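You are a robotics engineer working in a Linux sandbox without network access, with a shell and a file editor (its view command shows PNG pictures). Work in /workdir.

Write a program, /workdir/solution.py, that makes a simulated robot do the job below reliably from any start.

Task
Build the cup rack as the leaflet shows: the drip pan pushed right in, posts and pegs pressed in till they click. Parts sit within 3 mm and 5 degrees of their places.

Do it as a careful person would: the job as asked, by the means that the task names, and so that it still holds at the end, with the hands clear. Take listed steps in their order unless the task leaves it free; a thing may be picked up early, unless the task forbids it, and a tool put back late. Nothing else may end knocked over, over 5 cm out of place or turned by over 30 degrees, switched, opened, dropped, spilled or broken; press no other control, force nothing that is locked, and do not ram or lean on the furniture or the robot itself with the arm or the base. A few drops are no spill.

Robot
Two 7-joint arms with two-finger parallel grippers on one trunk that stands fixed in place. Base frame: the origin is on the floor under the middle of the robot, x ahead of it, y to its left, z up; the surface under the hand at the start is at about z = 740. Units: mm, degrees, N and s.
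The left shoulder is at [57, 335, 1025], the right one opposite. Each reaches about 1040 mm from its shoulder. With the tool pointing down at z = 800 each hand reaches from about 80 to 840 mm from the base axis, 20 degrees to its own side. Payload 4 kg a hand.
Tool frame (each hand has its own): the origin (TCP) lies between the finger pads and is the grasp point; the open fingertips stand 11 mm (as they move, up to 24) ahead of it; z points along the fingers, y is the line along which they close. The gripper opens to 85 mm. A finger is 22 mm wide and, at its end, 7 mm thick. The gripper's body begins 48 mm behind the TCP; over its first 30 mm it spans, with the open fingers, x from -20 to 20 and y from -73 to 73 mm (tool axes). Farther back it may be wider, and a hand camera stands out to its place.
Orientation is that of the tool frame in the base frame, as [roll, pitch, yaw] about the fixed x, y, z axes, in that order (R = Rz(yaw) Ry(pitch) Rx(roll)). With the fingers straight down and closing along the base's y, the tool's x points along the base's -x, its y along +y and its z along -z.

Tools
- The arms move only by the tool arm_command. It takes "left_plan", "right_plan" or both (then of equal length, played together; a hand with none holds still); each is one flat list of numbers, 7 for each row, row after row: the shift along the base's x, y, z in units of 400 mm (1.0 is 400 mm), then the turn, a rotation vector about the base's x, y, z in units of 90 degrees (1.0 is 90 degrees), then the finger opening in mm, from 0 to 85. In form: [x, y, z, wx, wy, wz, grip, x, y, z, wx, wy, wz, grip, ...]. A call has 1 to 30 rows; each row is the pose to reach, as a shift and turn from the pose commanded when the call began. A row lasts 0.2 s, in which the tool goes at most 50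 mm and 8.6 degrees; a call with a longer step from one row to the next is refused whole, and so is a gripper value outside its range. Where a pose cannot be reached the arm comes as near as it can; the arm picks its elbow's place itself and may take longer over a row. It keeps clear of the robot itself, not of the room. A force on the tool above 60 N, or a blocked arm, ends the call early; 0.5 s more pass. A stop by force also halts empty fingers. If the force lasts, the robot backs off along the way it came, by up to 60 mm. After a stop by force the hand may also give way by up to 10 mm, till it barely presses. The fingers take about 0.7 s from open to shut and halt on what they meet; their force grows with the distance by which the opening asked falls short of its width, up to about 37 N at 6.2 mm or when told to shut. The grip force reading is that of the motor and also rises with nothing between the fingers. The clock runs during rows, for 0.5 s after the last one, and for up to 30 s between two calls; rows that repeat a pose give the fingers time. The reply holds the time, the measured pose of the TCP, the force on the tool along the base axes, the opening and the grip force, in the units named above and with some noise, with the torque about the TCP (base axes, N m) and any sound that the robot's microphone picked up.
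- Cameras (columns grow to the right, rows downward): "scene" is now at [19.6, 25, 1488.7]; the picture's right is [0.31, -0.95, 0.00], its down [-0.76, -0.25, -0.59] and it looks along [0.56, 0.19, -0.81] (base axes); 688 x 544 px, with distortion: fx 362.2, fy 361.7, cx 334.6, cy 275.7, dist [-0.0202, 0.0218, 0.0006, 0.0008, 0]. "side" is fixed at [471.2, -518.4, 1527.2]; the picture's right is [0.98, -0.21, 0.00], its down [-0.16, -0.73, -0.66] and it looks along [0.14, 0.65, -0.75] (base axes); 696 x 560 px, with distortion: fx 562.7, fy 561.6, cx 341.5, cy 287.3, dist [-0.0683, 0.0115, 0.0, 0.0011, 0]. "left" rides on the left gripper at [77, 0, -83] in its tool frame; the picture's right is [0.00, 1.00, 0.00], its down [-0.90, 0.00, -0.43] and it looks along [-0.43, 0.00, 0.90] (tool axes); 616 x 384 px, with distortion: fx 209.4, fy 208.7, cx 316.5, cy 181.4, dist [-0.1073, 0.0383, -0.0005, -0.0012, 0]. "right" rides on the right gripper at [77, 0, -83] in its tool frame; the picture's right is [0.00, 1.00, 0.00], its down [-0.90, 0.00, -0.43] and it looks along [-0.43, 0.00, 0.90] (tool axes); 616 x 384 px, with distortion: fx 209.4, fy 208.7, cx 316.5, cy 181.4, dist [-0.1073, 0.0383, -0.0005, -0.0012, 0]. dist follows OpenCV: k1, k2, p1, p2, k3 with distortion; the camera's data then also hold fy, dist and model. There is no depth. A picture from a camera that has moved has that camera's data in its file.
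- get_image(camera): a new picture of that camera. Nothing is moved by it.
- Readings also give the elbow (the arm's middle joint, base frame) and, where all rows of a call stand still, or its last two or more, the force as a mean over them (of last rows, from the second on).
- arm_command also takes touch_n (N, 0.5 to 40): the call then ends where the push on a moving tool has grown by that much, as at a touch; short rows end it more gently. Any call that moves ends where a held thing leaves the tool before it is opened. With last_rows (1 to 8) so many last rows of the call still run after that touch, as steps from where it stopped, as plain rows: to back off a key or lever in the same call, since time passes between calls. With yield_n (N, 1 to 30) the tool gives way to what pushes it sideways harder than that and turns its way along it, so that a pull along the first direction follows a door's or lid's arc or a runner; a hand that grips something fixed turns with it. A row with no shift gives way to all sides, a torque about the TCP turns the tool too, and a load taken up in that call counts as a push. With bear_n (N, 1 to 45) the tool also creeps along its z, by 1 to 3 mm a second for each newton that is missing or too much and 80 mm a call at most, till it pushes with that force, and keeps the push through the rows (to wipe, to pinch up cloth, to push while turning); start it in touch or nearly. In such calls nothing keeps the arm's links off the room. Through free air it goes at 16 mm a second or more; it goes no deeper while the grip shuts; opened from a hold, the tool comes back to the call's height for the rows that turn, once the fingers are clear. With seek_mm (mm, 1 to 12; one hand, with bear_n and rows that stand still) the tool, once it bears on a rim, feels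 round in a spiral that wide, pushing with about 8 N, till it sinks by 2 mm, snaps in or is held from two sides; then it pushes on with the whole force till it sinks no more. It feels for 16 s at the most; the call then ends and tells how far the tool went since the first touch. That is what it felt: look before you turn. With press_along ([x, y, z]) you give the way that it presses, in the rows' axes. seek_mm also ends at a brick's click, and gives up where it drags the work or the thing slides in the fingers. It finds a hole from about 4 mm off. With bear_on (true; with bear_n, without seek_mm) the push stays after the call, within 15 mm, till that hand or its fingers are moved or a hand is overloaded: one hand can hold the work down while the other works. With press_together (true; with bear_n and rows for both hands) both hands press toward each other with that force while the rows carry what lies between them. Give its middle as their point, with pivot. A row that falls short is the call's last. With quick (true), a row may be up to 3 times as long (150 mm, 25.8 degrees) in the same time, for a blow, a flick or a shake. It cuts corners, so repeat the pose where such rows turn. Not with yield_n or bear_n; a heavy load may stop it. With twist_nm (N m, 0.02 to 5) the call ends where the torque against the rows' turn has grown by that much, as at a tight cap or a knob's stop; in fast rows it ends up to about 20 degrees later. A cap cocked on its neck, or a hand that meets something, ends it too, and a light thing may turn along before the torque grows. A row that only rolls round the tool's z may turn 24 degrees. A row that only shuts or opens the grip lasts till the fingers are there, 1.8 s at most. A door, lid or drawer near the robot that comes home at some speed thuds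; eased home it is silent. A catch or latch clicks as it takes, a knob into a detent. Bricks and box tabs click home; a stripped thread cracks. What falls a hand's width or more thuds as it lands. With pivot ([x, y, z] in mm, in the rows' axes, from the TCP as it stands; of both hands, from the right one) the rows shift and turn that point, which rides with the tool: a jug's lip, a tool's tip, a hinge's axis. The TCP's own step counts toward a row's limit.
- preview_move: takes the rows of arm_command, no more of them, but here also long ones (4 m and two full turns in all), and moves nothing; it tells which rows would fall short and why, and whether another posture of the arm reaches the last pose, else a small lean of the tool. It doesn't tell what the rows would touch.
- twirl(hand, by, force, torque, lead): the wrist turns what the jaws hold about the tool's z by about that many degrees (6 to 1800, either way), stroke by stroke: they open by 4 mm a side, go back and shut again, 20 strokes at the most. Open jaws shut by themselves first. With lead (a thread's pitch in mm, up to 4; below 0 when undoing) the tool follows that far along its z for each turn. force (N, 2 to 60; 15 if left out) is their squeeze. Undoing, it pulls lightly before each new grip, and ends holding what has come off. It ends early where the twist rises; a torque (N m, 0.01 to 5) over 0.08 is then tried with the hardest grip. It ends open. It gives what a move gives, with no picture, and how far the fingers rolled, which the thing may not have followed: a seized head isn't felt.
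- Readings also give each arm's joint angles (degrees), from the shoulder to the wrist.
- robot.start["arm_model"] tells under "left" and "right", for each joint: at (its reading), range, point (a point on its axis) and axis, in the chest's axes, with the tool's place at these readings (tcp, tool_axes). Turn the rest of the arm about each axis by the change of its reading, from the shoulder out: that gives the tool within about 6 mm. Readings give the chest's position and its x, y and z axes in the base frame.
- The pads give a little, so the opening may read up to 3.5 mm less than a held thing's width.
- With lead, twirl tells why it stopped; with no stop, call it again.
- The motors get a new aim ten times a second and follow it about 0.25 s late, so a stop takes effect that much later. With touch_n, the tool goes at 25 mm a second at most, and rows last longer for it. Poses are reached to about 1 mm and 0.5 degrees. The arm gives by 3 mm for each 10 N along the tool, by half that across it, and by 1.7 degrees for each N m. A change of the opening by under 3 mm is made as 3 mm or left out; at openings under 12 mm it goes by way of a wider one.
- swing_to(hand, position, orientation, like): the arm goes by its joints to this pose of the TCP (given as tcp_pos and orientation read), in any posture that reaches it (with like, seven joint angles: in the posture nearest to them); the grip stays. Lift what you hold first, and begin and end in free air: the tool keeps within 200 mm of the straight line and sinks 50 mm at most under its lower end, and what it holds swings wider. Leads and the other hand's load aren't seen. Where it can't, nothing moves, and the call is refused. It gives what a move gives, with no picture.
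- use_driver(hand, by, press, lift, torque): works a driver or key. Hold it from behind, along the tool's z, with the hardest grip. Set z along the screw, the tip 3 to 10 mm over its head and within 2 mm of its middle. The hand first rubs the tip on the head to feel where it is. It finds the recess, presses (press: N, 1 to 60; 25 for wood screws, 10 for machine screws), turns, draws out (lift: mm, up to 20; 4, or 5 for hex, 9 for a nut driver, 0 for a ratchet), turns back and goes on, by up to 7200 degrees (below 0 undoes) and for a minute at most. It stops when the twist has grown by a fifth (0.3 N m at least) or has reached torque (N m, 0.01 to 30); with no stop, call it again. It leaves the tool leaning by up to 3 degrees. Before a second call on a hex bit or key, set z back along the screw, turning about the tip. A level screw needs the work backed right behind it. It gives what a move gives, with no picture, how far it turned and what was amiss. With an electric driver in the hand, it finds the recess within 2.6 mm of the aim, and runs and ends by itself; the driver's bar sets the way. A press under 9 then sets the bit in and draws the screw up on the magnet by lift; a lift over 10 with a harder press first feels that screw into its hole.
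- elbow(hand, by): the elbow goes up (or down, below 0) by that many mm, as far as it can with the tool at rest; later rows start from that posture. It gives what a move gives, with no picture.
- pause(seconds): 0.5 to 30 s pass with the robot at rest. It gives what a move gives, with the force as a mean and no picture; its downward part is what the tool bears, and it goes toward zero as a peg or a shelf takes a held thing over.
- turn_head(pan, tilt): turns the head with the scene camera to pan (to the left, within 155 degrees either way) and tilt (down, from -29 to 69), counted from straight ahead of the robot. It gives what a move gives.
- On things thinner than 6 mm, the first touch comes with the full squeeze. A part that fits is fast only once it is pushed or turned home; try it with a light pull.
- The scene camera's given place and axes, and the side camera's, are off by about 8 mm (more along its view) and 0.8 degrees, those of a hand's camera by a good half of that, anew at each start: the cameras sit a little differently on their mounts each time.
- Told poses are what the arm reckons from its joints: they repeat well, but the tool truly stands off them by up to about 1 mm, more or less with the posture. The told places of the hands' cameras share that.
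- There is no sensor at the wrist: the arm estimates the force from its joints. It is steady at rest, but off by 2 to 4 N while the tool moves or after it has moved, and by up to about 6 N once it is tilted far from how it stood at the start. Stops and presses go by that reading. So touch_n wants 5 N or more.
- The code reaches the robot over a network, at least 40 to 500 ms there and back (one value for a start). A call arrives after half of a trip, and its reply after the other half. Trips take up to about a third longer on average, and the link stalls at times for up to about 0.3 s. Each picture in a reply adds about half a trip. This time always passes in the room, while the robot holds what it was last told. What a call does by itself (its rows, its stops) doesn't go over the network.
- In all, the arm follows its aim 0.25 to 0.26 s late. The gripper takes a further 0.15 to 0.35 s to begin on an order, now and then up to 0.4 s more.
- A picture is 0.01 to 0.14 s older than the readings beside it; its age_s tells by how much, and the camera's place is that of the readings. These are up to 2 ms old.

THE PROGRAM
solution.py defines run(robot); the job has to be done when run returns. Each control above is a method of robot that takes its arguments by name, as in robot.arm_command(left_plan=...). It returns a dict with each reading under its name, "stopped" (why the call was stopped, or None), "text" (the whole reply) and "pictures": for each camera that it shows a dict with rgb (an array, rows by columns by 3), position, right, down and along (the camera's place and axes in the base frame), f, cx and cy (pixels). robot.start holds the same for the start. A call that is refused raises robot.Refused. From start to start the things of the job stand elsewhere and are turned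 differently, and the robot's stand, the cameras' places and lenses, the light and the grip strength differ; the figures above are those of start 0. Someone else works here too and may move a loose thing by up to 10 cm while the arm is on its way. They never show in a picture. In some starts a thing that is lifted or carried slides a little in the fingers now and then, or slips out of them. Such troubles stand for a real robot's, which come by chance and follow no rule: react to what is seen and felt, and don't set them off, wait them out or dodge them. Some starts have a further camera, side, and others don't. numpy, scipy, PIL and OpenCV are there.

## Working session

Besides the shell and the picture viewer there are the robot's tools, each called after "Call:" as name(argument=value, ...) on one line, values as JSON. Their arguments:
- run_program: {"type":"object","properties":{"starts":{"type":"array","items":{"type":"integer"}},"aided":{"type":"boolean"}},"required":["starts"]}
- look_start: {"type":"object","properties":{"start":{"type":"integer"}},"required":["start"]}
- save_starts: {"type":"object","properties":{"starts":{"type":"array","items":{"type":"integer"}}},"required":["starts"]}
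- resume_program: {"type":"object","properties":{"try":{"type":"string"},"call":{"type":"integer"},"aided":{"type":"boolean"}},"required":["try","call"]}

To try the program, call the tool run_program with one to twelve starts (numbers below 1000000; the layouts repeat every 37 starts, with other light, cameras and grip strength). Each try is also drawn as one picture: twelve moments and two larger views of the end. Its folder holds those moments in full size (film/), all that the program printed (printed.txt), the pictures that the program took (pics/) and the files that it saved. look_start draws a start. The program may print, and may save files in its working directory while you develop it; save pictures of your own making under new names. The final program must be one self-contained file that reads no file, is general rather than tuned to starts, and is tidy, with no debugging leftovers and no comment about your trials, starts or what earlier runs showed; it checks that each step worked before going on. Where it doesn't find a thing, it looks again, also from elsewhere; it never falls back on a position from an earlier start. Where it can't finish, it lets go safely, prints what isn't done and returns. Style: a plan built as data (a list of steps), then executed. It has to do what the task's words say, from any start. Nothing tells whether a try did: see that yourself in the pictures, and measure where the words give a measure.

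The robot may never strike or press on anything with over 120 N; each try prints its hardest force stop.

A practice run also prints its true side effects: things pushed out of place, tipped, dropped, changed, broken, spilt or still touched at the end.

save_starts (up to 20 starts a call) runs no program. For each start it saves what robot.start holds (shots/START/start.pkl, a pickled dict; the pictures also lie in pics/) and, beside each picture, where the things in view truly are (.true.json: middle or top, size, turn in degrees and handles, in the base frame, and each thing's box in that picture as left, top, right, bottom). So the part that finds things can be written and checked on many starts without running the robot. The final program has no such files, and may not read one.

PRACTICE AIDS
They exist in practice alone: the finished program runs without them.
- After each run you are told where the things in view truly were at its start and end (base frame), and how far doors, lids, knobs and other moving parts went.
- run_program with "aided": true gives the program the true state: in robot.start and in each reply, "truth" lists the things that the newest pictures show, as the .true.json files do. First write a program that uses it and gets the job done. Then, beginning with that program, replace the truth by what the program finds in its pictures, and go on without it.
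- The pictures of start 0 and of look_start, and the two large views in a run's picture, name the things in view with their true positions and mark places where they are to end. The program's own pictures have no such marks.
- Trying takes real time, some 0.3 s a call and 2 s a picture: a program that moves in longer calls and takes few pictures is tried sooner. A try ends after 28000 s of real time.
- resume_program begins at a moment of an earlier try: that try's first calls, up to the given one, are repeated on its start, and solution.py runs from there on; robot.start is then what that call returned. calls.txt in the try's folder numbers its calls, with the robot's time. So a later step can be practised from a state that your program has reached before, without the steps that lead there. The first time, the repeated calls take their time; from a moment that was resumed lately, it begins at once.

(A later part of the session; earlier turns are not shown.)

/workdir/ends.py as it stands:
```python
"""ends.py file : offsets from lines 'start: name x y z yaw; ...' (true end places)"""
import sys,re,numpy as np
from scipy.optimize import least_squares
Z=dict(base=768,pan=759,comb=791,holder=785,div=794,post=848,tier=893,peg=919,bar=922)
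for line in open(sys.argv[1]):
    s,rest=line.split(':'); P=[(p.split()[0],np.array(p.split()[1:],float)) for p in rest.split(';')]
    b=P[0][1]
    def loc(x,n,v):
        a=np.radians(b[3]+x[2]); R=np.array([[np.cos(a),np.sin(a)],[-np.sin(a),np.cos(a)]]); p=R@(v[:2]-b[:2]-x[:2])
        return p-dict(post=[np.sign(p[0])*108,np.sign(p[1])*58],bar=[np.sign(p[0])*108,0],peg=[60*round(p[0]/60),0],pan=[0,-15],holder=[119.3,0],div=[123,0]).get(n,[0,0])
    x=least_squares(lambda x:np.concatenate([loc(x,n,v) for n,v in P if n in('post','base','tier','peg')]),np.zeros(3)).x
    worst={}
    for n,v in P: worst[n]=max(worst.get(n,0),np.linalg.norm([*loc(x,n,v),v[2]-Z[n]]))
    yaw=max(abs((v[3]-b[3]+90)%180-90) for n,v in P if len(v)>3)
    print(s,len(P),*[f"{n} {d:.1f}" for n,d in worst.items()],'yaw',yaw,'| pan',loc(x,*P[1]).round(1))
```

Call:
run_program(starts=[220,221,222,223,224,225,226,227,228,229], aided=false)

```text
start 220: the program ran to its end; ended at 952 s after 447 calls; force stops 0; side effects: none; picture: runs/036_start220/film.png
truly, at the start (base frame, mm): cup rack base middle [474.0, -3.0, 768.0], turned 46.0 degrees; drip pan middle [736.0, -348.0, 755.0], turned -14.0 degrees; saucer comb middle [819.0, 334.0, 763.0], turned 71.0 degrees; chopstick holder middle [689.0, -121.0, 780.0], turned -172.0 degrees; divider middle [534.0, -185.0, 789.0], turned -90.0 degrees; upper tier middle [499.0, 277.0, 752.0], turned -85.0 degrees; carrying bar middle [622.0, 318.0, 757.0], turned -173.0 degrees; carrying bar middle [652.0, 105.0, 757.0], turned -10.0 degrees; rack post middle [591.0, -250.0, 816.0], turned 90.0 degrees; rack post middle [591.0, -310.0, 816.0], turned 90.0 degrees; rack post middle [591.0, -370.0, 816.0], turned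 90.0 degrees; rack post middle [591.0, -430.0, 816.0], turned 90.0 degrees; cup peg middle [490.0, -280.0, 748.0], turned 51.0 degrees; cup peg middle [513.0, -382.0, 748.0], turned 166.0 degrees; cup peg middle [553.0, -489.0, 748.0], turned 95.0 degrees; post block middle [569.0, -340.0, 752.0], turned -90.0 degrees
truly, at the end (base frame, mm): cup rack base middle [423.0, -62.0, 768.0], turned -130.0 degrees; drip pan middle [411.0, -52.0, 759.0], turned -130.0 degrees; saucer comb middle [423.0, -62.0, 791.0], turned 50.0 degrees; chopstick holder middle [345.0, -152.0, 785.0], turned -130.0 degrees; divider middle [343.0, -155.0, 794.0], turned -130.0 degrees; upper tier middle [424.0, -62.0, 893.0], turned 50.0 degrees; carrying bar middle [354.0, -144.0, 922.0], turned 50.0 degrees; carrying bar middle [493.0, 21.0, 922.0], turned 50.0 degrees; rack post middle [309.0, -107.0, 848.0], turned 50.0 degrees; rack post middle [448.0, 58.0, 848.0], turned 50.0 degrees; rack post middle [398.0, -182.0, 848.0], turned 50.0 degrees; rack post middle [537.0, -16.0, 848.0], turned 50.0 degrees; cup peg middle [424.0, -62.0, 919.0], turned -141.0 degrees; cup peg middle [462.0, -16.0, 919.0], turned -142.0 degrees; cup peg middle [385.0, -108.0, 919.0], turned -126.0 degrees; sealing ring middle [544.0, -620.0, 754.0], turned 90.0 degrees
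The rack is built.

start 221: the program ran to its end; ended at 1156 s after 557 calls; force stops 0; side effects: none; picture: runs/036_start221/film.png
truly, at the start (base frame, mm): cup rack base middle [624.0, 284.0, 768.0], turned -89.0 degrees; drip pan middle [838.0, -37.0, 755.0], turned -180.0 degrees; saucer comb middle [744.0, 674.0, 763.0], turned 81.0 degrees; chopstick holder middle [731.0, -174.0, 780.0], turned -89.0 degrees; divider middle [488.0, 172.0, 789.0], turned -83.0 degrees; upper tier middle [464.0, 583.0, 752.0], turned 67.0 degrees; carrying bar middle [748.0, 436.0, 757.0], turned 10.0 degrees; carrying bar middle [453.0, 350.0, 757.0], turned 130.0 degrees; rack post middle [623.0, 33.0, 816.0], turned 88.0 degrees; rack post middle [620.0, -27.0, 816.0], turned 88.0 degrees; rack post middle [618.0, -87.0, 816.0], turned 88.0 degrees; rack post middle [616.0, -147.0, 816.0], turned 88.0 degrees; cup peg middle [509.0, 29.0, 748.0], turned -163.0 degrees; cup peg middle [521.0, -52.0, 748.0], turned 113.0 degrees; cup peg middle [537.0, -120.0, 748.0], turned -151.0 degrees; post block middle [597.0, -56.0, 752.0], turned -92.0 degrees
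truly, at the end (base frame, mm): cup rack base middle [277.0, -200.0, 768.0], turned 90.0 degrees; drip pan middle [293.0, -200.0, 759.0], turned 90.0 degrees; saucer comb middle [277.0, -200.0, 791.0], turned -89.0 degrees; chopstick holder middle [277.0, -81.0, 785.0], turned 90.0 degrees; divider middle [277.0, -77.0, 794.0], turned -90.0 degrees; upper tier middle [277.0, -200.0, 893.0], turned 90.0 degrees; carrying bar middle [277.0, -308.0, 922.0], turned -90.0 degrees; carrying bar middle [277.0, -93.0, 922.0], turned 90.0 degrees; rack post middle [219.0, -92.0, 848.0], turned -90.0 degrees; rack post middle [220.0, -308.0, 848.0], turned 30.0 degrees; rack post middle [335.0, -92.0, 848.0], turned -89.0 degrees; rack post middle [336.0, -308.0, 848.0], turned 1.0 degrees; cup peg middle [277.0, -140.0, 919.0], turned 101.0 degrees; cup peg middle [277.0, -200.0, 919.0], turned 84.0 degrees; cup peg middle [277.0, -260.0, 919.0], turned 132.0 degrees; water filter base middle [614.0, -635.0, 764.0], turned -90.0 degrees
Setback: the divider is not where it was
Setback: the divider is not in its seat
Setback: the peg was hemmed in
The rack is built.

start 222: the program ran to its end; ended at 912 s after 434 calls; force stops 0; side effects: none; picture: runs/036_start222/film.png
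truly, at the start (base frame, mm): cup rack base middle [553.0, 250.0, 768.0], turned -135.0 degrees; drip pan middle [724.0, -65.0, 755.0], turned -90.0 degrees; saucer comb middle [807.0, 556.0, 763.0], turned 22.0 degrees; chopstick holder middle [775.0, -207.0, 780.0], turned 83.0 degrees; divider middle [488.0, 34.0, 789.0], turned -97.0 degrees; upper tier middle [572.0, 607.0, 752.0], turned 85.0 degrees; carrying bar middle [718.0, 361.0, 757.0], turned 178.0 degrees; carrying bar middle [746.0, 188.0, 757.0], turned 5.0 degrees; rack post middle [599.0, -38.0, 816.0], turned 93.0 degrees; rack post middle [602.0, -98.0, 816.0], turned 93.0 degrees; rack post middle [605.0, -158.0, 816.0], turned 93.0 degrees; rack post middle [609.0, -218.0, 816.0], turned 93.0 degrees; cup peg middle [479.0, -68.0, 748.0], turned 54.0 degrees; cup peg middle [451.0, -114.0, 748.0], turned 139.0 degrees; cup peg middle [473.0, -195.0, 748.0], turned -166.0 degrees; sealing ring middle [544.0, -445.0, 754.0], turned 90.0 degrees
truly, at the end (base frame, mm): cup rack base middle [402.0, 118.0, 768.0], turned -130.0 degrees; drip pan middle [390.0, 128.0, 759.0], turned -130.0 degrees; saucer comb middle [401.0, 118.0, 791.0], turned -130.0 degrees; chopstick holder middle [326.0, 26.0, 785.0], turned -130.0 degrees; divider middle [323.0, 23.0, 794.0], turned 50.0 degrees; upper tier middle [402.0, 118.0, 893.0], turned -130.0 degrees; carrying bar middle [332.0, 36.0, 922.0], turned 50.0 degrees; carrying bar middle [472.0, 200.0, 922.0], turned 50.0 degrees; rack post middle [377.0, -1.0, 848.0], turned 49.0 degrees; rack post middle [427.0, 238.0, 848.0], turned 50.0 degrees; rack post middle [288.0, 73.0, 848.0], turned 50.0 degrees; rack post middle [516.0, 163.0, 848.0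], turned 50.0 degrees; cup peg middle [441.0, 164.0, 919.0], turned -162.0 degrees; cup peg middle [402.0, 118.0, 919.0], turned -127.0 degrees; cup peg middle [363.0, 72.0, 919.0], turned -141.0 degrees; sealing ring middle [544.0, -445.0, 754.0], turned 90.0 degrees
Setback: the peg has slipped out of the fingers
The rack is built.

start 223: the program ran to its end; ended at 1028 s after 560 calls; force stops 0; side effects: none; picture: runs/036_start223/film.png
truly, at the start (base frame, mm): cup rack base middle [600.0, 213.0, 768.0], turned -85.0 degrees; drip pan middle [724.0, -115.0, 755.0], turned -90.0 degrees; saucer comb middle [780.0, 559.0, 763.0], turned 161.0 degrees; chopstick holder middle [878.0, -246.0, 780.0], turned -50.0 degrees; divider middle [411.0, 115.0, 789.0], turned -100.0 degrees; upper tier middle [400.0, 452.0, 752.0], turned 168.0 degrees; carrying bar middle [722.0, 327.0, 757.0], turned 180.0 degrees; carrying bar middle [731.0, 58.0, 757.0], turned 176.0 degrees; rack post middle [607.0, -55.0, 816.0], turned 88.0 degrees; rack post middle [605.0, -115.0, 816.0], turned 88.0 degrees; rack post middle [604.0, -175.0, 816.0], turned 88.0 degrees; rack post middle [602.0, -235.0, 816.0], turned 88.0 degrees; cup peg middle [473.0, -27.0, 748.0], turned 175.0 degrees; cup peg middle [504.0, -144.0, 748.0], turned 154.0 degrees; cup peg middle [455.0, -233.0, 748.0], turned -95.0 degrees; post block middle [582.0, -145.0, 752.0], turned -92.0 degrees
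truly, at the end (base frame, mm): cup rack base middle [382.0, -80.0, 768.0], turned -140.0 degrees; drip pan middle [372.0, -69.0, 759.0], turned -140.0 degrees; saucer comb middle [382.0, -82.0, 791.0], turned -140.0 degrees; chopstick holder middle [291.0, -158.0, 785.0], turned -140.0 degrees; divider middle [287.0, -161.0, 794.0], turned 40.0 degrees; upper tier middle [382.0, -81.0, 893.0], turned -140.0 degrees; carrying bar middle [299.0, -150.0, 922.0], turned 40.0 degrees; carrying bar middle [465.0, -12.0, 922.0], turned -140.0 degrees; rack post middle [336.0, -194.0, 848.0], turned 40.0 degrees; rack post middle [262.0, -105.0, 848.0], turned 160.0 degrees; rack post middle [427.0, 33.0, 848.0], turned 40.0 degrees; rack post middle [502.0, -56.0, 848.0], turned 40.0 degrees; cup peg middle [428.0, -43.0, 919.0], turned -146.0 degrees; cup peg middle [382.0, -81.0, 919.0], turned -151.0 degrees; cup peg middle [336.0, -120.0, 919.0], turned -148.0 degrees; sealing ring middle [544.0, -495.0, 754.0], turned 90.0 degrees
Setback: the upper tier has slipped out of the fingers
Setback: the base is not where it was
The rack is built.

start 224: the program ran to its end; ended at 960 s after 458 calls; force stops 0; side effects: none; picture: runs/036_start224/film.png
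truly, at the start (base frame, mm): cup rack base middle [611.0, 203.0, 768.0], turned -92.0 degrees; drip pan middle [740.0, -113.0, 755.0], turned -92.0 degrees; saucer comb middle [677.0, 448.0, 763.0], turned 96.0 degrees; chopstick holder middle [789.0, -265.0, 780.0], turned -92.0 degrees; divider middle [398.0, 135.0, 789.0], turned -101.0 degrees; upper tier middle [473.0, 494.0, 752.0], turned 93.0 degrees; carrying bar middle [423.0, 267.0, 757.0], turned 128.0 degrees; carrying bar middle [745.0, 95.0, 757.0], turned 164.0 degrees; rack post middle [610.0, -65.0, 816.0], turned 90.0 degrees; rack post middle [610.0, -125.0, 816.0], turned 90.0 degrees; rack post middle [610.0, -185.0, 816.0], turned 90.0 degrees; rack post middle [610.0, -245.0, 816.0], turned 90.0 degrees; cup peg middle [471.0, -72.0, 748.0], turned 170.0 degrees; cup peg middle [564.0, -155.0, 782.0], turned 90.0 degrees; cup peg middle [494.0, -213.0, 748.0], turned 0.0 degrees; post block middle [588.0, -155.0, 752.0], turned -90.0 degrees
truly, at the end (base frame, mm): cup rack base middle [404.0, -60.0, 768.0], turned -131.0 degrees; drip pan middle [392.0, -50.0, 759.0], turned -130.0 degrees; saucer comb middle [404.0, -59.0, 791.0], turned 49.0 degrees; chopstick holder middle [326.0, -151.0, 785.0], turned -131.0 degrees; divider middle [324.0, -154.0, 794.0], turned 50.0 degrees; upper tier middle [404.0, -59.0, 893.0], turned -131.0 degrees; carrying bar middle [334.0, -141.0, 922.0], turned -131.0 degrees; carrying bar middle [474.0, 23.0, 922.0], turned 49.0 degrees; rack post middle [289.0, -104.0, 848.0], turned 140.0 degrees; rack post middle [378.0, -180.0, 848.0], turned 49.0 degrees; rack post middle [430.0, 60.0, 848.0], turned 50.0 degrees; rack post middle [518.0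, -15.0, 848.0], turned 50.0 degrees; cup peg middle [443.0, -14.0, 919.0], turned -118.0 degrees; cup peg middle [365.0, -105.0, 919.0], turned 43.0 degrees; cup peg middle [404.0, -59.0, 919.0], turned -120.0 degrees; sealing ring middle [544.0, -495.0, 754.0], turned 90.0 degrees
Setback: the carrying bar is not where it was
The rack is built.

start 225: the program ran to its end; ended at 769 s after 424 calls; force stops 0; side effects: none; picture: runs/036_start225/film.png
truly, at the start (base frame, mm): cup rack base middle [617.0, 81.0, 768.0], turned -90.0 degrees; drip pan middle [724.0, -215.0, 755.0], turned -90.0 degrees; saucer comb middle [804.0, 427.0, 763.0], turned -119.0 degrees; chopstick holder middle [712.0, -361.0, 780.0], turned -68.0 degrees; divider middle [481.0, -43.0, 789.0], turned -51.0 degrees; upper tier middle [536.0, 460.0, 752.0], turned 73.0 degrees; carrying bar middle [410.0, 121.0, 757.0], turned -130.0 degrees; carrying bar middle [749.0, 45.0, 757.0], turned -11.0 degrees; rack post middle [597.0, -159.0, 816.0], turned 95.0 degrees; rack post middle [602.0, -218.0, 816.0], turned 95.0 degrees; rack post middle [607.0, -278.0, 816.0], turned 95.0 degrees; rack post middle [613.0, -338.0, 816.0], turned 95.0 degrees; cup peg middle [519.0, -223.0, 748.0], turned -170.0 degrees; cup peg middle [559.0, -252.0, 782.0], turned 95.0 degrees; cup peg middle [473.0, -289.0, 748.0], turned 102.0 degrees; post block middle [583.0, -250.0, 752.0], turned -85.0 degrees
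truly, at the end (base frame, mm): cup rack base middle [422.0, 80.0, 768.0], turned -130.0 degrees; drip pan middle [410.0, 89.0, 759.0], turned -130.0 degrees; saucer comb middle [423.0, 79.0, 791.0], turned 50.0 degrees; chopstick holder middle [346.0, -12.0, 785.0], turned -130.0 degrees; divider middle [343.0, -16.0, 794.0], turned 50.0 degrees; upper tier middle [422.0, 80.0, 893.0], turned -130.0 degrees; carrying bar middle [353.0, -3.0, 922.0], turned -130.0 degrees; carrying bar middle [491.0, 163.0, 922.0], turned -130.0 degrees; rack post middle [309.0, 34.0, 848.0], turned 50.0 degrees; rack post middle [398.0, -41.0, 848.0], turned 50.0 degrees; rack post middle [447.0, 200.0, 848.0], turned 110.0 degrees; rack post middle [536.0, 125.0, 848.0], turned 110.0 degrees; cup peg middle [461.0, 126.0, 919.0], turned -131.0 degrees; cup peg middle [384.0, 34.0, 919.0], turned -106.0 degrees; cup peg middle [422.0, 80.0, 919.0], turned -142.0 degrees; sealing ring middle [544.0, -595.0, 754.0], turned 90.0 degrees
Setback: the base is not where it was
The rack is built.

start 226: the program ran to its end; ended at 906 s after 479 calls; force stops 0; side effects: none; picture: runs/036_start226/film.png
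truly, at the start (base frame, mm): cup rack base middle [699.0, 129.0, 768.0], turned -92.0 degrees; drip pan middle [782.0, -171.0, 755.0], turned -89.0 degrees; saucer comb middle [867.0, 525.0, 763.0], turned -119.0 degrees; chopstick holder middle [841.0, -312.0, 780.0], turned -83.0 degrees; divider middle [575.0, 40.0, 789.0], turned -93.0 degrees; upper tier middle [643.0, 445.0, 752.0], turned 91.0 degrees; carrying bar middle [485.0, 311.0, 757.0], turned -34.0 degrees; carrying bar middle [521.0, 143.0, 757.0], turned -114.0 degrees; rack post middle [641.0, -100.0, 816.0], turned 90.0 degrees; rack post middle [641.0, -160.0, 816.0], turned 90.0 degrees; rack post middle [641.0, -220.0, 816.0], turned 90.0 degrees; rack post middle [641.0, -280.0, 816.0], turned 90.0 degrees; cup peg middle [504.0, -153.0, 748.0], turned 118.0 degrees; cup peg middle [555.0, -266.0, 748.0], turned -157.0 degrees; cup peg middle [539.0, -331.0, 748.0], turned -67.0 degrees; post block middle [619.0, -190.0, 752.0], turned -90.0 degrees
truly, at the end (base frame, mm): cup rack base middle [465.0, -78.0, 768.0], turned -130.0 degrees; drip pan middle [453.0, -68.0, 759.0], turned -130.0 degrees; saucer comb middle [465.0, -80.0, 791.0], turned 50.0 degrees; chopstick holder middle [388.0, -170.0, 785.0], turned -130.0 degrees; divider middle [386.0, -173.0, 794.0], turned 50.0 degrees; upper tier middle [465.0, -77.0, 893.0], turned -130.0 degrees; carrying bar middle [397.0, -161.0, 922.0], turned 50.0 degrees; carrying bar middle [534.0, 6.0, 922.0], turned 50.0 degrees; rack post middle [578.0, -31.0, 848.0], turned 37.0 degrees; rack post middle [351.0, -124.0, 848.0], turned 50.0 degrees; rack post middle [489.0, 42.0, 848.0], turned 50.0 degrees; rack post middle [441.0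, -198.0, 848.0], turned 50.0 degrees; cup peg middle [465.0, -77.0, 919.0], turned -106.0 degrees; cup peg middle [503.0, -31.0, 919.0], turned 152.0 degrees; cup peg middle [427.0, -124.0, 919.0], turned -83.0 degrees; sealing ring middle [594.0, -545.0, 754.0], turned 90.0 degrees
Setback: the peg has slipped out of the fingers
The rack is built.

start 227: the program ran to its end; ended at 1041 s after 470 calls; force stops 0; side effects: none; picture: runs/036_start227/film.png
truly, at the start (base frame, mm): cup rack base middle [513.0, 169.0, 768.0], turned 4.0 degrees; drip pan middle [724.0, -165.0, 755.0], turned -90.0 degrees; saucer comb middle [877.0, 392.0, 763.0], turned 176.0 degrees; chopstick holder middle [756.0, -312.0, 780.0], turned -85.0 degrees; divider middle [573.0, 3.0, 789.0], turned -78.0 degrees; upper tier middle [509.0, 520.0, 752.0], turned 117.0 degrees; carrying bar middle [733.0, 96.0, 757.0], turned 23.0 degrees; carrying bar middle [691.0, -30.0, 757.0], turned 105.0 degrees; rack post middle [591.0, -100.0, 816.0], turned 90.0 degrees; rack post middle [591.0, -160.0, 816.0], turned 90.0 degrees; rack post middle [591.0, -220.0, 816.0], turned 90.0 degrees; rack post middle [591.0, -280.0, 816.0], turned 90.0 degrees; cup peg middle [503.0, -138.0, 748.0], turned 172.0 degrees; cup peg middle [458.0, -203.0, 748.0], turned -147.0 degrees; cup peg middle [452.0, -259.0, 748.0], turned -162.0 degrees; post block middle [569.0, -190.0, 752.0], turned -90.0 degrees
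truly, at the end (base frame, mm): cup rack base middle [423.0, 38.0, 768.0], turned -130.0 degrees; drip pan middle [411.0, 47.0, 759.0], turned -130.0 degrees; saucer comb middle [423.0, 37.0, 791.0], turned 50.0 degrees; chopstick holder middle [347.0, -55.0, 785.0], turned -130.0 degrees; divider middle [344.0, -58.0, 794.0], turned -130.0 degrees; upper tier middle [424.0, 38.0, 893.0], turned -130.0 degrees; carrying bar middle [493.0, 120.0, 922.0], turned 50.0 degrees; carrying bar middle [354.0, -45.0, 922.0], turned -130.0 degrees; rack post middle [399.0, -83.0, 848.0], turned 50.0 degrees; rack post middle [537.0, 83.0, 848.0], turned 50.0 degrees; rack post middle [309.0, -8.0, 848.0], turned 50.0 degrees; rack post middle [448.0, 158.0, 848.0], turned 50.0 degrees; cup peg middle [424.0, 38.0, 919.0], turned -119.0 degrees; cup peg middle [463.0, 84.0, 919.0], turned -22.0 degrees; cup peg middle [385.0, -9.0, 919.0], turned -118.0 degrees; sealing ring middle [544.0, -545.0, 754.0], turned 90.0 degrees
Setback: the peg has slipped out of the fingers
The rack is built.

start 228: the program ran to its end; ended at 1121 s after 471 calls; force stops 0; side effects: none; picture: runs/036_start228/film.png
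truly, at the start (base frame, mm): cup rack base middle [480.0, 190.0, 768.0], turned 153.0 degrees; drip pan middle [712.0, -130.0, 755.0], turned -93.0 degrees; saucer comb middle [856.0, 511.0, 763.0], turned -179.0 degrees; chopstick holder middle [891.0, -203.0, 780.0], turned -75.0 degrees; divider middle [543.0, 14.0, 789.0], turned -61.0 degrees; upper tier middle [538.0, 436.0, 752.0], turned -165.0 degrees; carrying bar middle [686.0, 202.0, 757.0], turned -179.0 degrees; carrying bar middle [755.0, 81.0, 757.0], turned 170.0 degrees; rack post middle [589.0, -85.0, 816.0], turned 89.0 degrees; rack post middle [588.0, -145.0, 816.0], turned 89.0 degrees; rack post middle [586.0, -205.0, 816.0], turned 89.0 degrees; rack post middle [585.0, -265.0, 816.0], turned 89.0 degrees; cup peg middle [516.0, -83.0, 748.0], turned 13.0 degrees; cup peg middle [450.0, -102.0, 748.0], turned -143.0 degrees; cup peg middle [459.0, -154.0, 748.0], turned 56.0 degrees; post block middle [565.0, -174.0, 752.0], turned -91.0 degrees
truly, at the end (base frame, mm): cup rack base middle [423.0, 98.0, 768.0], turned -150.0 degrees; drip pan middle [416.0, 111.0, 759.0], turned -150.0 degrees; saucer comb middle [423.0, 97.0, 791.0], turned 29.0 degrees; chopstick holder middle [320.0, 37.0, 785.0], turned -150.0 degrees; divider middle [317.0, 35.0, 794.0], turned -150.0 degrees; upper tier middle [424.0, 97.0, 893.0], turned 30.0 degrees; carrying bar middle [330.0, 44.0, 922.0], turned 30.0 degrees; carrying bar middle [518.0, 151.0, 922.0], turned -150.0 degrees; rack post middle [358.0, -6.0, 848.0], turned 48.0 degrees; rack post middle [301.0, 95.0, 848.0], turned 30.0 degrees; rack post middle [546.0, 101.0, 848.0], turned 30.0 degrees; rack post middle [489.0, 202.0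, 848.0], turned 89.0 degrees; cup peg middle [476.0, 127.0, 919.0], turned -139.0 degrees; cup peg middle [424.0, 97.0, 919.0], turned -162.0 degrees; cup peg middle [371.0, 68.0, 919.0], turned -169.0 degrees; sealing ring middle [544.0, -495.0, 754.0], turned 90.0 degrees
Setback: the saucer comb has slipped out of the fingers
The rack is built.

start 229: the program ran to its end; ended at 978 s after 441 calls; force stops 0; side effects: none; picture: runs/036_start229/film.png
truly, at the start (base frame, mm): cup rack base middle [619.0, 195.0, 768.0], turned -90.0 degrees; drip pan middle [740.0, -109.0, 755.0], turned -99.0 degrees; saucer comb middle [658.0, 446.0, 763.0], turned -87.0 degrees; chopstick holder middle [764.0, -262.0, 780.0], turned -102.0 degrees; divider middle [426.0, 74.0, 789.0], turned -95.0 degrees; upper tier middle [488.0, 470.0, 752.0], turned 90.0 degrees; carrying bar middle [758.0, 295.0, 757.0], turned -174.0 degrees; carrying bar middle [753.0, 75.0, 757.0], turned 16.0 degrees; rack post middle [616.0, -54.0, 816.0], turned 86.0 degrees; rack post middle [612.0, -114.0, 816.0], turned 86.0 degrees; rack post middle [608.0, -174.0, 816.0], turned 86.0 degrees; rack post middle [605.0, -234.0, 816.0], turned 86.0 degrees; cup peg middle [366.0, 32.0, 748.0], turned -129.0 degrees; cup peg middle [445.0, -174.0, 748.0], turned -138.0 degrees; cup peg middle [478.0, -244.0, 748.0], turned -82.0 degrees; post block middle [588.0, -143.0, 752.0], turned -94.0 degrees
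truly, at the end (base frame, mm): cup rack base middle [404.0, 263.0, 768.0], turned -50.0 degrees; drip pan middle [392.0, 253.0, 759.0], turned -50.0 degrees; saucer comb middle [404.0, 262.0, 791.0], turned 130.0 degrees; chopstick holder middle [481.0, 172.0, 785.0], turned -50.0 degrees; divider middle [484.0, 168.0, 794.0], turned -50.0 degrees; upper tier middle [404.0, 263.0, 893.0], turned -50.0 degrees; carrying bar middle [335.0, 346.0, 922.0], turned 130.0 degrees; carrying bar middle [473.0, 180.0, 922.0], turned -50.0 degrees; rack post middle [379.0, 383.0, 848.0], turned -50.0 degrees; rack post middle [428.0, 143.0, 848.0], turned 130.0 degrees; rack post middle [517.0, 217.0, 848.0], turned -20.0 degrees; rack post middle [290.0, 309.0, 848.0], turned -80.0 degrees; cup peg middle [405.0, 263.0, 919.0], turned -59.0 degrees; cup peg middle [443.0, 217.0, 919.0], turned -41.0 degrees; cup peg middle [366.0, 309.0, 919.0], turned -57.0 degrees; sealing ring middle [544.0, -495.0, 754.0], turned 90.0 degrees
Setback: the carrying bar has slipped out of the fingers
The rack is built.
```

```bash
cd /workdir && cat > e036.txt <<'E'
220: base 423 -62 768 -130; pan 411 -52 759 -130; comb 423 -62 791 50; holder 345 -152 785 -130; div 343 -155 794 -130; tier 424 -62 893 50; bar 354 -144 922 50; bar 493 21 922 50; post 309 -107 848; post 448 58 848; post 398 -182 848; post 537 -16 848; peg 424 -62 919; peg 462 -16 919; peg 385 -108 919
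221: base 277 -200 768 90; pan 293 -200 759 90; comb 277 -200 791 -89; holder 277 -81 785 90; div 277 -77 794 -90; tier 277 -200 893 90; bar 277 -308 922 -90; bar 277 -93 922 90; post 219 -92 848; post 220 -308 848; post 335 -92 848; post 336 -308 848; peg 277 -140 919; peg 277 -200 919; peg 277 -260 919
222: base 402 118 768 -130; pan 390 128 759 -130; comb 401 118 791 -130; holder 326 26 785 -130; div 323 23 794 50; tier 402 118 893 -130; bar 332 36 922 50; bar 472 200 922 50; post 377 -1 848; post 427 238 848; post 288 73 848; post 516 163 848; peg 441 164 919; peg 402 118 919; peg 363 72 919
223: base 382 -80 768 -140; pan 372 -69 759 -140; comb 382 -82 791 -140; holder 291 -158 785 -140; div 287 -161 794 40; tier 382 -81 893 -140; bar 299 -150 922 40; bar 465 -12 922 -140; post 336 -194 848; post 262 -105 848; post 427 33 848; post 502 -56 848; peg 428 -43 919; peg 382 -81 919; peg 336 -120 919
224: base 404 -60 768 -131; pan 392 -50 759 -130; comb 404 -59 791 49; holder 326 -151 785 -131; div 324 -154 794 50; tier 404 -59 893 -131; bar 334 -141 922 -131; bar 474 23 922 49; post 289 -104 848; post 378 -180 848; post 430 60 848; post 518 -15 848; peg 443 -14 919; peg 365 -105 919; peg 404 -59 919
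225: base 422 80 768 -130; pan 410 89 759 -130; comb 423 79 791 50; holder 346 -12 785 -130; div 343 -16 794 50; tier 422 80 893 -130; bar 353 -3 922 -130; bar 491 163 922 -130; post 309 34 848; post 398 -41 848; post 447 200 848; post 536 125 848; peg 461 126 919; peg 384 34 919; peg 422 80 919
226: base 465 -78 768 -130; pan 453 -68 759 -130; comb 465 -80 791 50; holder 388 -170 785 -130; div 386 -173 794 50; tier 465 -77 893 -130; bar 397 -161 922 50; bar 534 6 922 50; post 578 -31 848; post 351 -124 848; post 489 42 848; post 441 -198 848; peg 465 -77 919; peg 503 -31 919; peg 427 -124 919
227: base 423 38 768 -130; pan 411 47 759 -130; comb 423 37 791 50; holder 347 -55 785 -130; div 344 -58 794 -130; tier 424 38 893 -130; bar 493 120 922 50; bar 354 -45 922 -130; post 399 -83 848; post 537 83 848; post 309 -8 848; post 448 158 848; peg 424 38 919; peg 463 84 919; peg 385 -9 919
228: base 423 98 768 -150; pan 416 111 759 -150; comb 423 97 791 29; holder 320 37 785 -150; div 317 35 794 -150; tier 424 97 893 30; bar 330 44 922 30; bar 518 151 922 -150; post 358 -6 848; post 301 95 848; post 546 101 848; post 489 202 848; peg 476 127 919; peg 424 97 919; peg 371 68 919
229: base 404 263 768 -50; pan 392 253 759 -50; comb 404 262 791 130; holder 481 172 785 -50; div 484 168 794 -50; tier 404 263 893 -50; bar 335 346 922 130; bar 473 180 922 -50; post 379 383 848; post 428 143 848; post 517 217 848; post 290 309 848; peg 405 263 919; peg 443 217 919; peg 366 309 919
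E
python3 ends.py e036.txt; cmp solution.py final_036.py && echo same
```

```text
220 15 base 0.4 pan 0.9 comb 0.4 holder 2.1 div 1.7 tier 0.7 bar 0.6 post 0.6 peg 0.7 yaw 0.0 | pan [ 0.4 -0.8]
221 15 base 0.2 pan 0.8 comb 0.2 holder 0.3 div 0.2 tier 0.2 bar 1.0 post 0.5 peg 0.4 yaw 1.0 | pan [-0.1 -0.8]
222 15 base 0.1 pan 0.6 comb 1.0 holder 1.3 div 1.1 tier 0.1 bar 0.7 post 0.9 peg 0.4 yaw 0.0 | pan [ 0.2 -0.5]
223 15 base 0.8 pan 0.4 comb 1.2 holder 1.0 div 1.5 tier 0.2 bar 0.5 post 0.6 peg 0.8 yaw 0.0 | pan [ 0.  -0.4]
224 15 base 0.5 pan 0.5 comb 0.6 holder 0.8 div 0.9 tier 0.6 bar 0.7 post 0.7 peg 0.6 yaw 1.0 | pan [ 0.5 -0.2]
225 15 base 0.4 pan 0.9 comb 1.0 holder 0.2 div 1.4 tier 0.4 bar 0.6 post 0.8 peg 0.4 yaw 0.0 | pan [ 0.8 -0.4]
226 15 base 0.5 pan 0.3 comb 2.4 holder 1.1 div 0.8 tier 0.6 bar 0.8 post 0.7 peg 0.6 yaw 0.0 | pan [ 0.2 -0.3]
227 15 base 0.6 pan 1.1 comb 0.9 holder 1.1 div 1.5 tier 0.6 bar 0.6 post 0.8 peg 1.0 yaw 0.0 | pan [ 0.9 -0.6]
228 15 base 0.6 pan 0.3 comb 0.9 holder 1.8 div 2.0 tier 0.8 bar 0.5 post 0.6 peg 0.8 yaw 1.0 | pan [-0.  -0.3]
229 15 base 0.0 pan 0.6 comb 1.0 holder 1.0 div 1.4 tier 0.0 bar 0.1 post 0.7 peg 1.0 yaw 0.0 | pan [ 0.  -0.6]
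same
```

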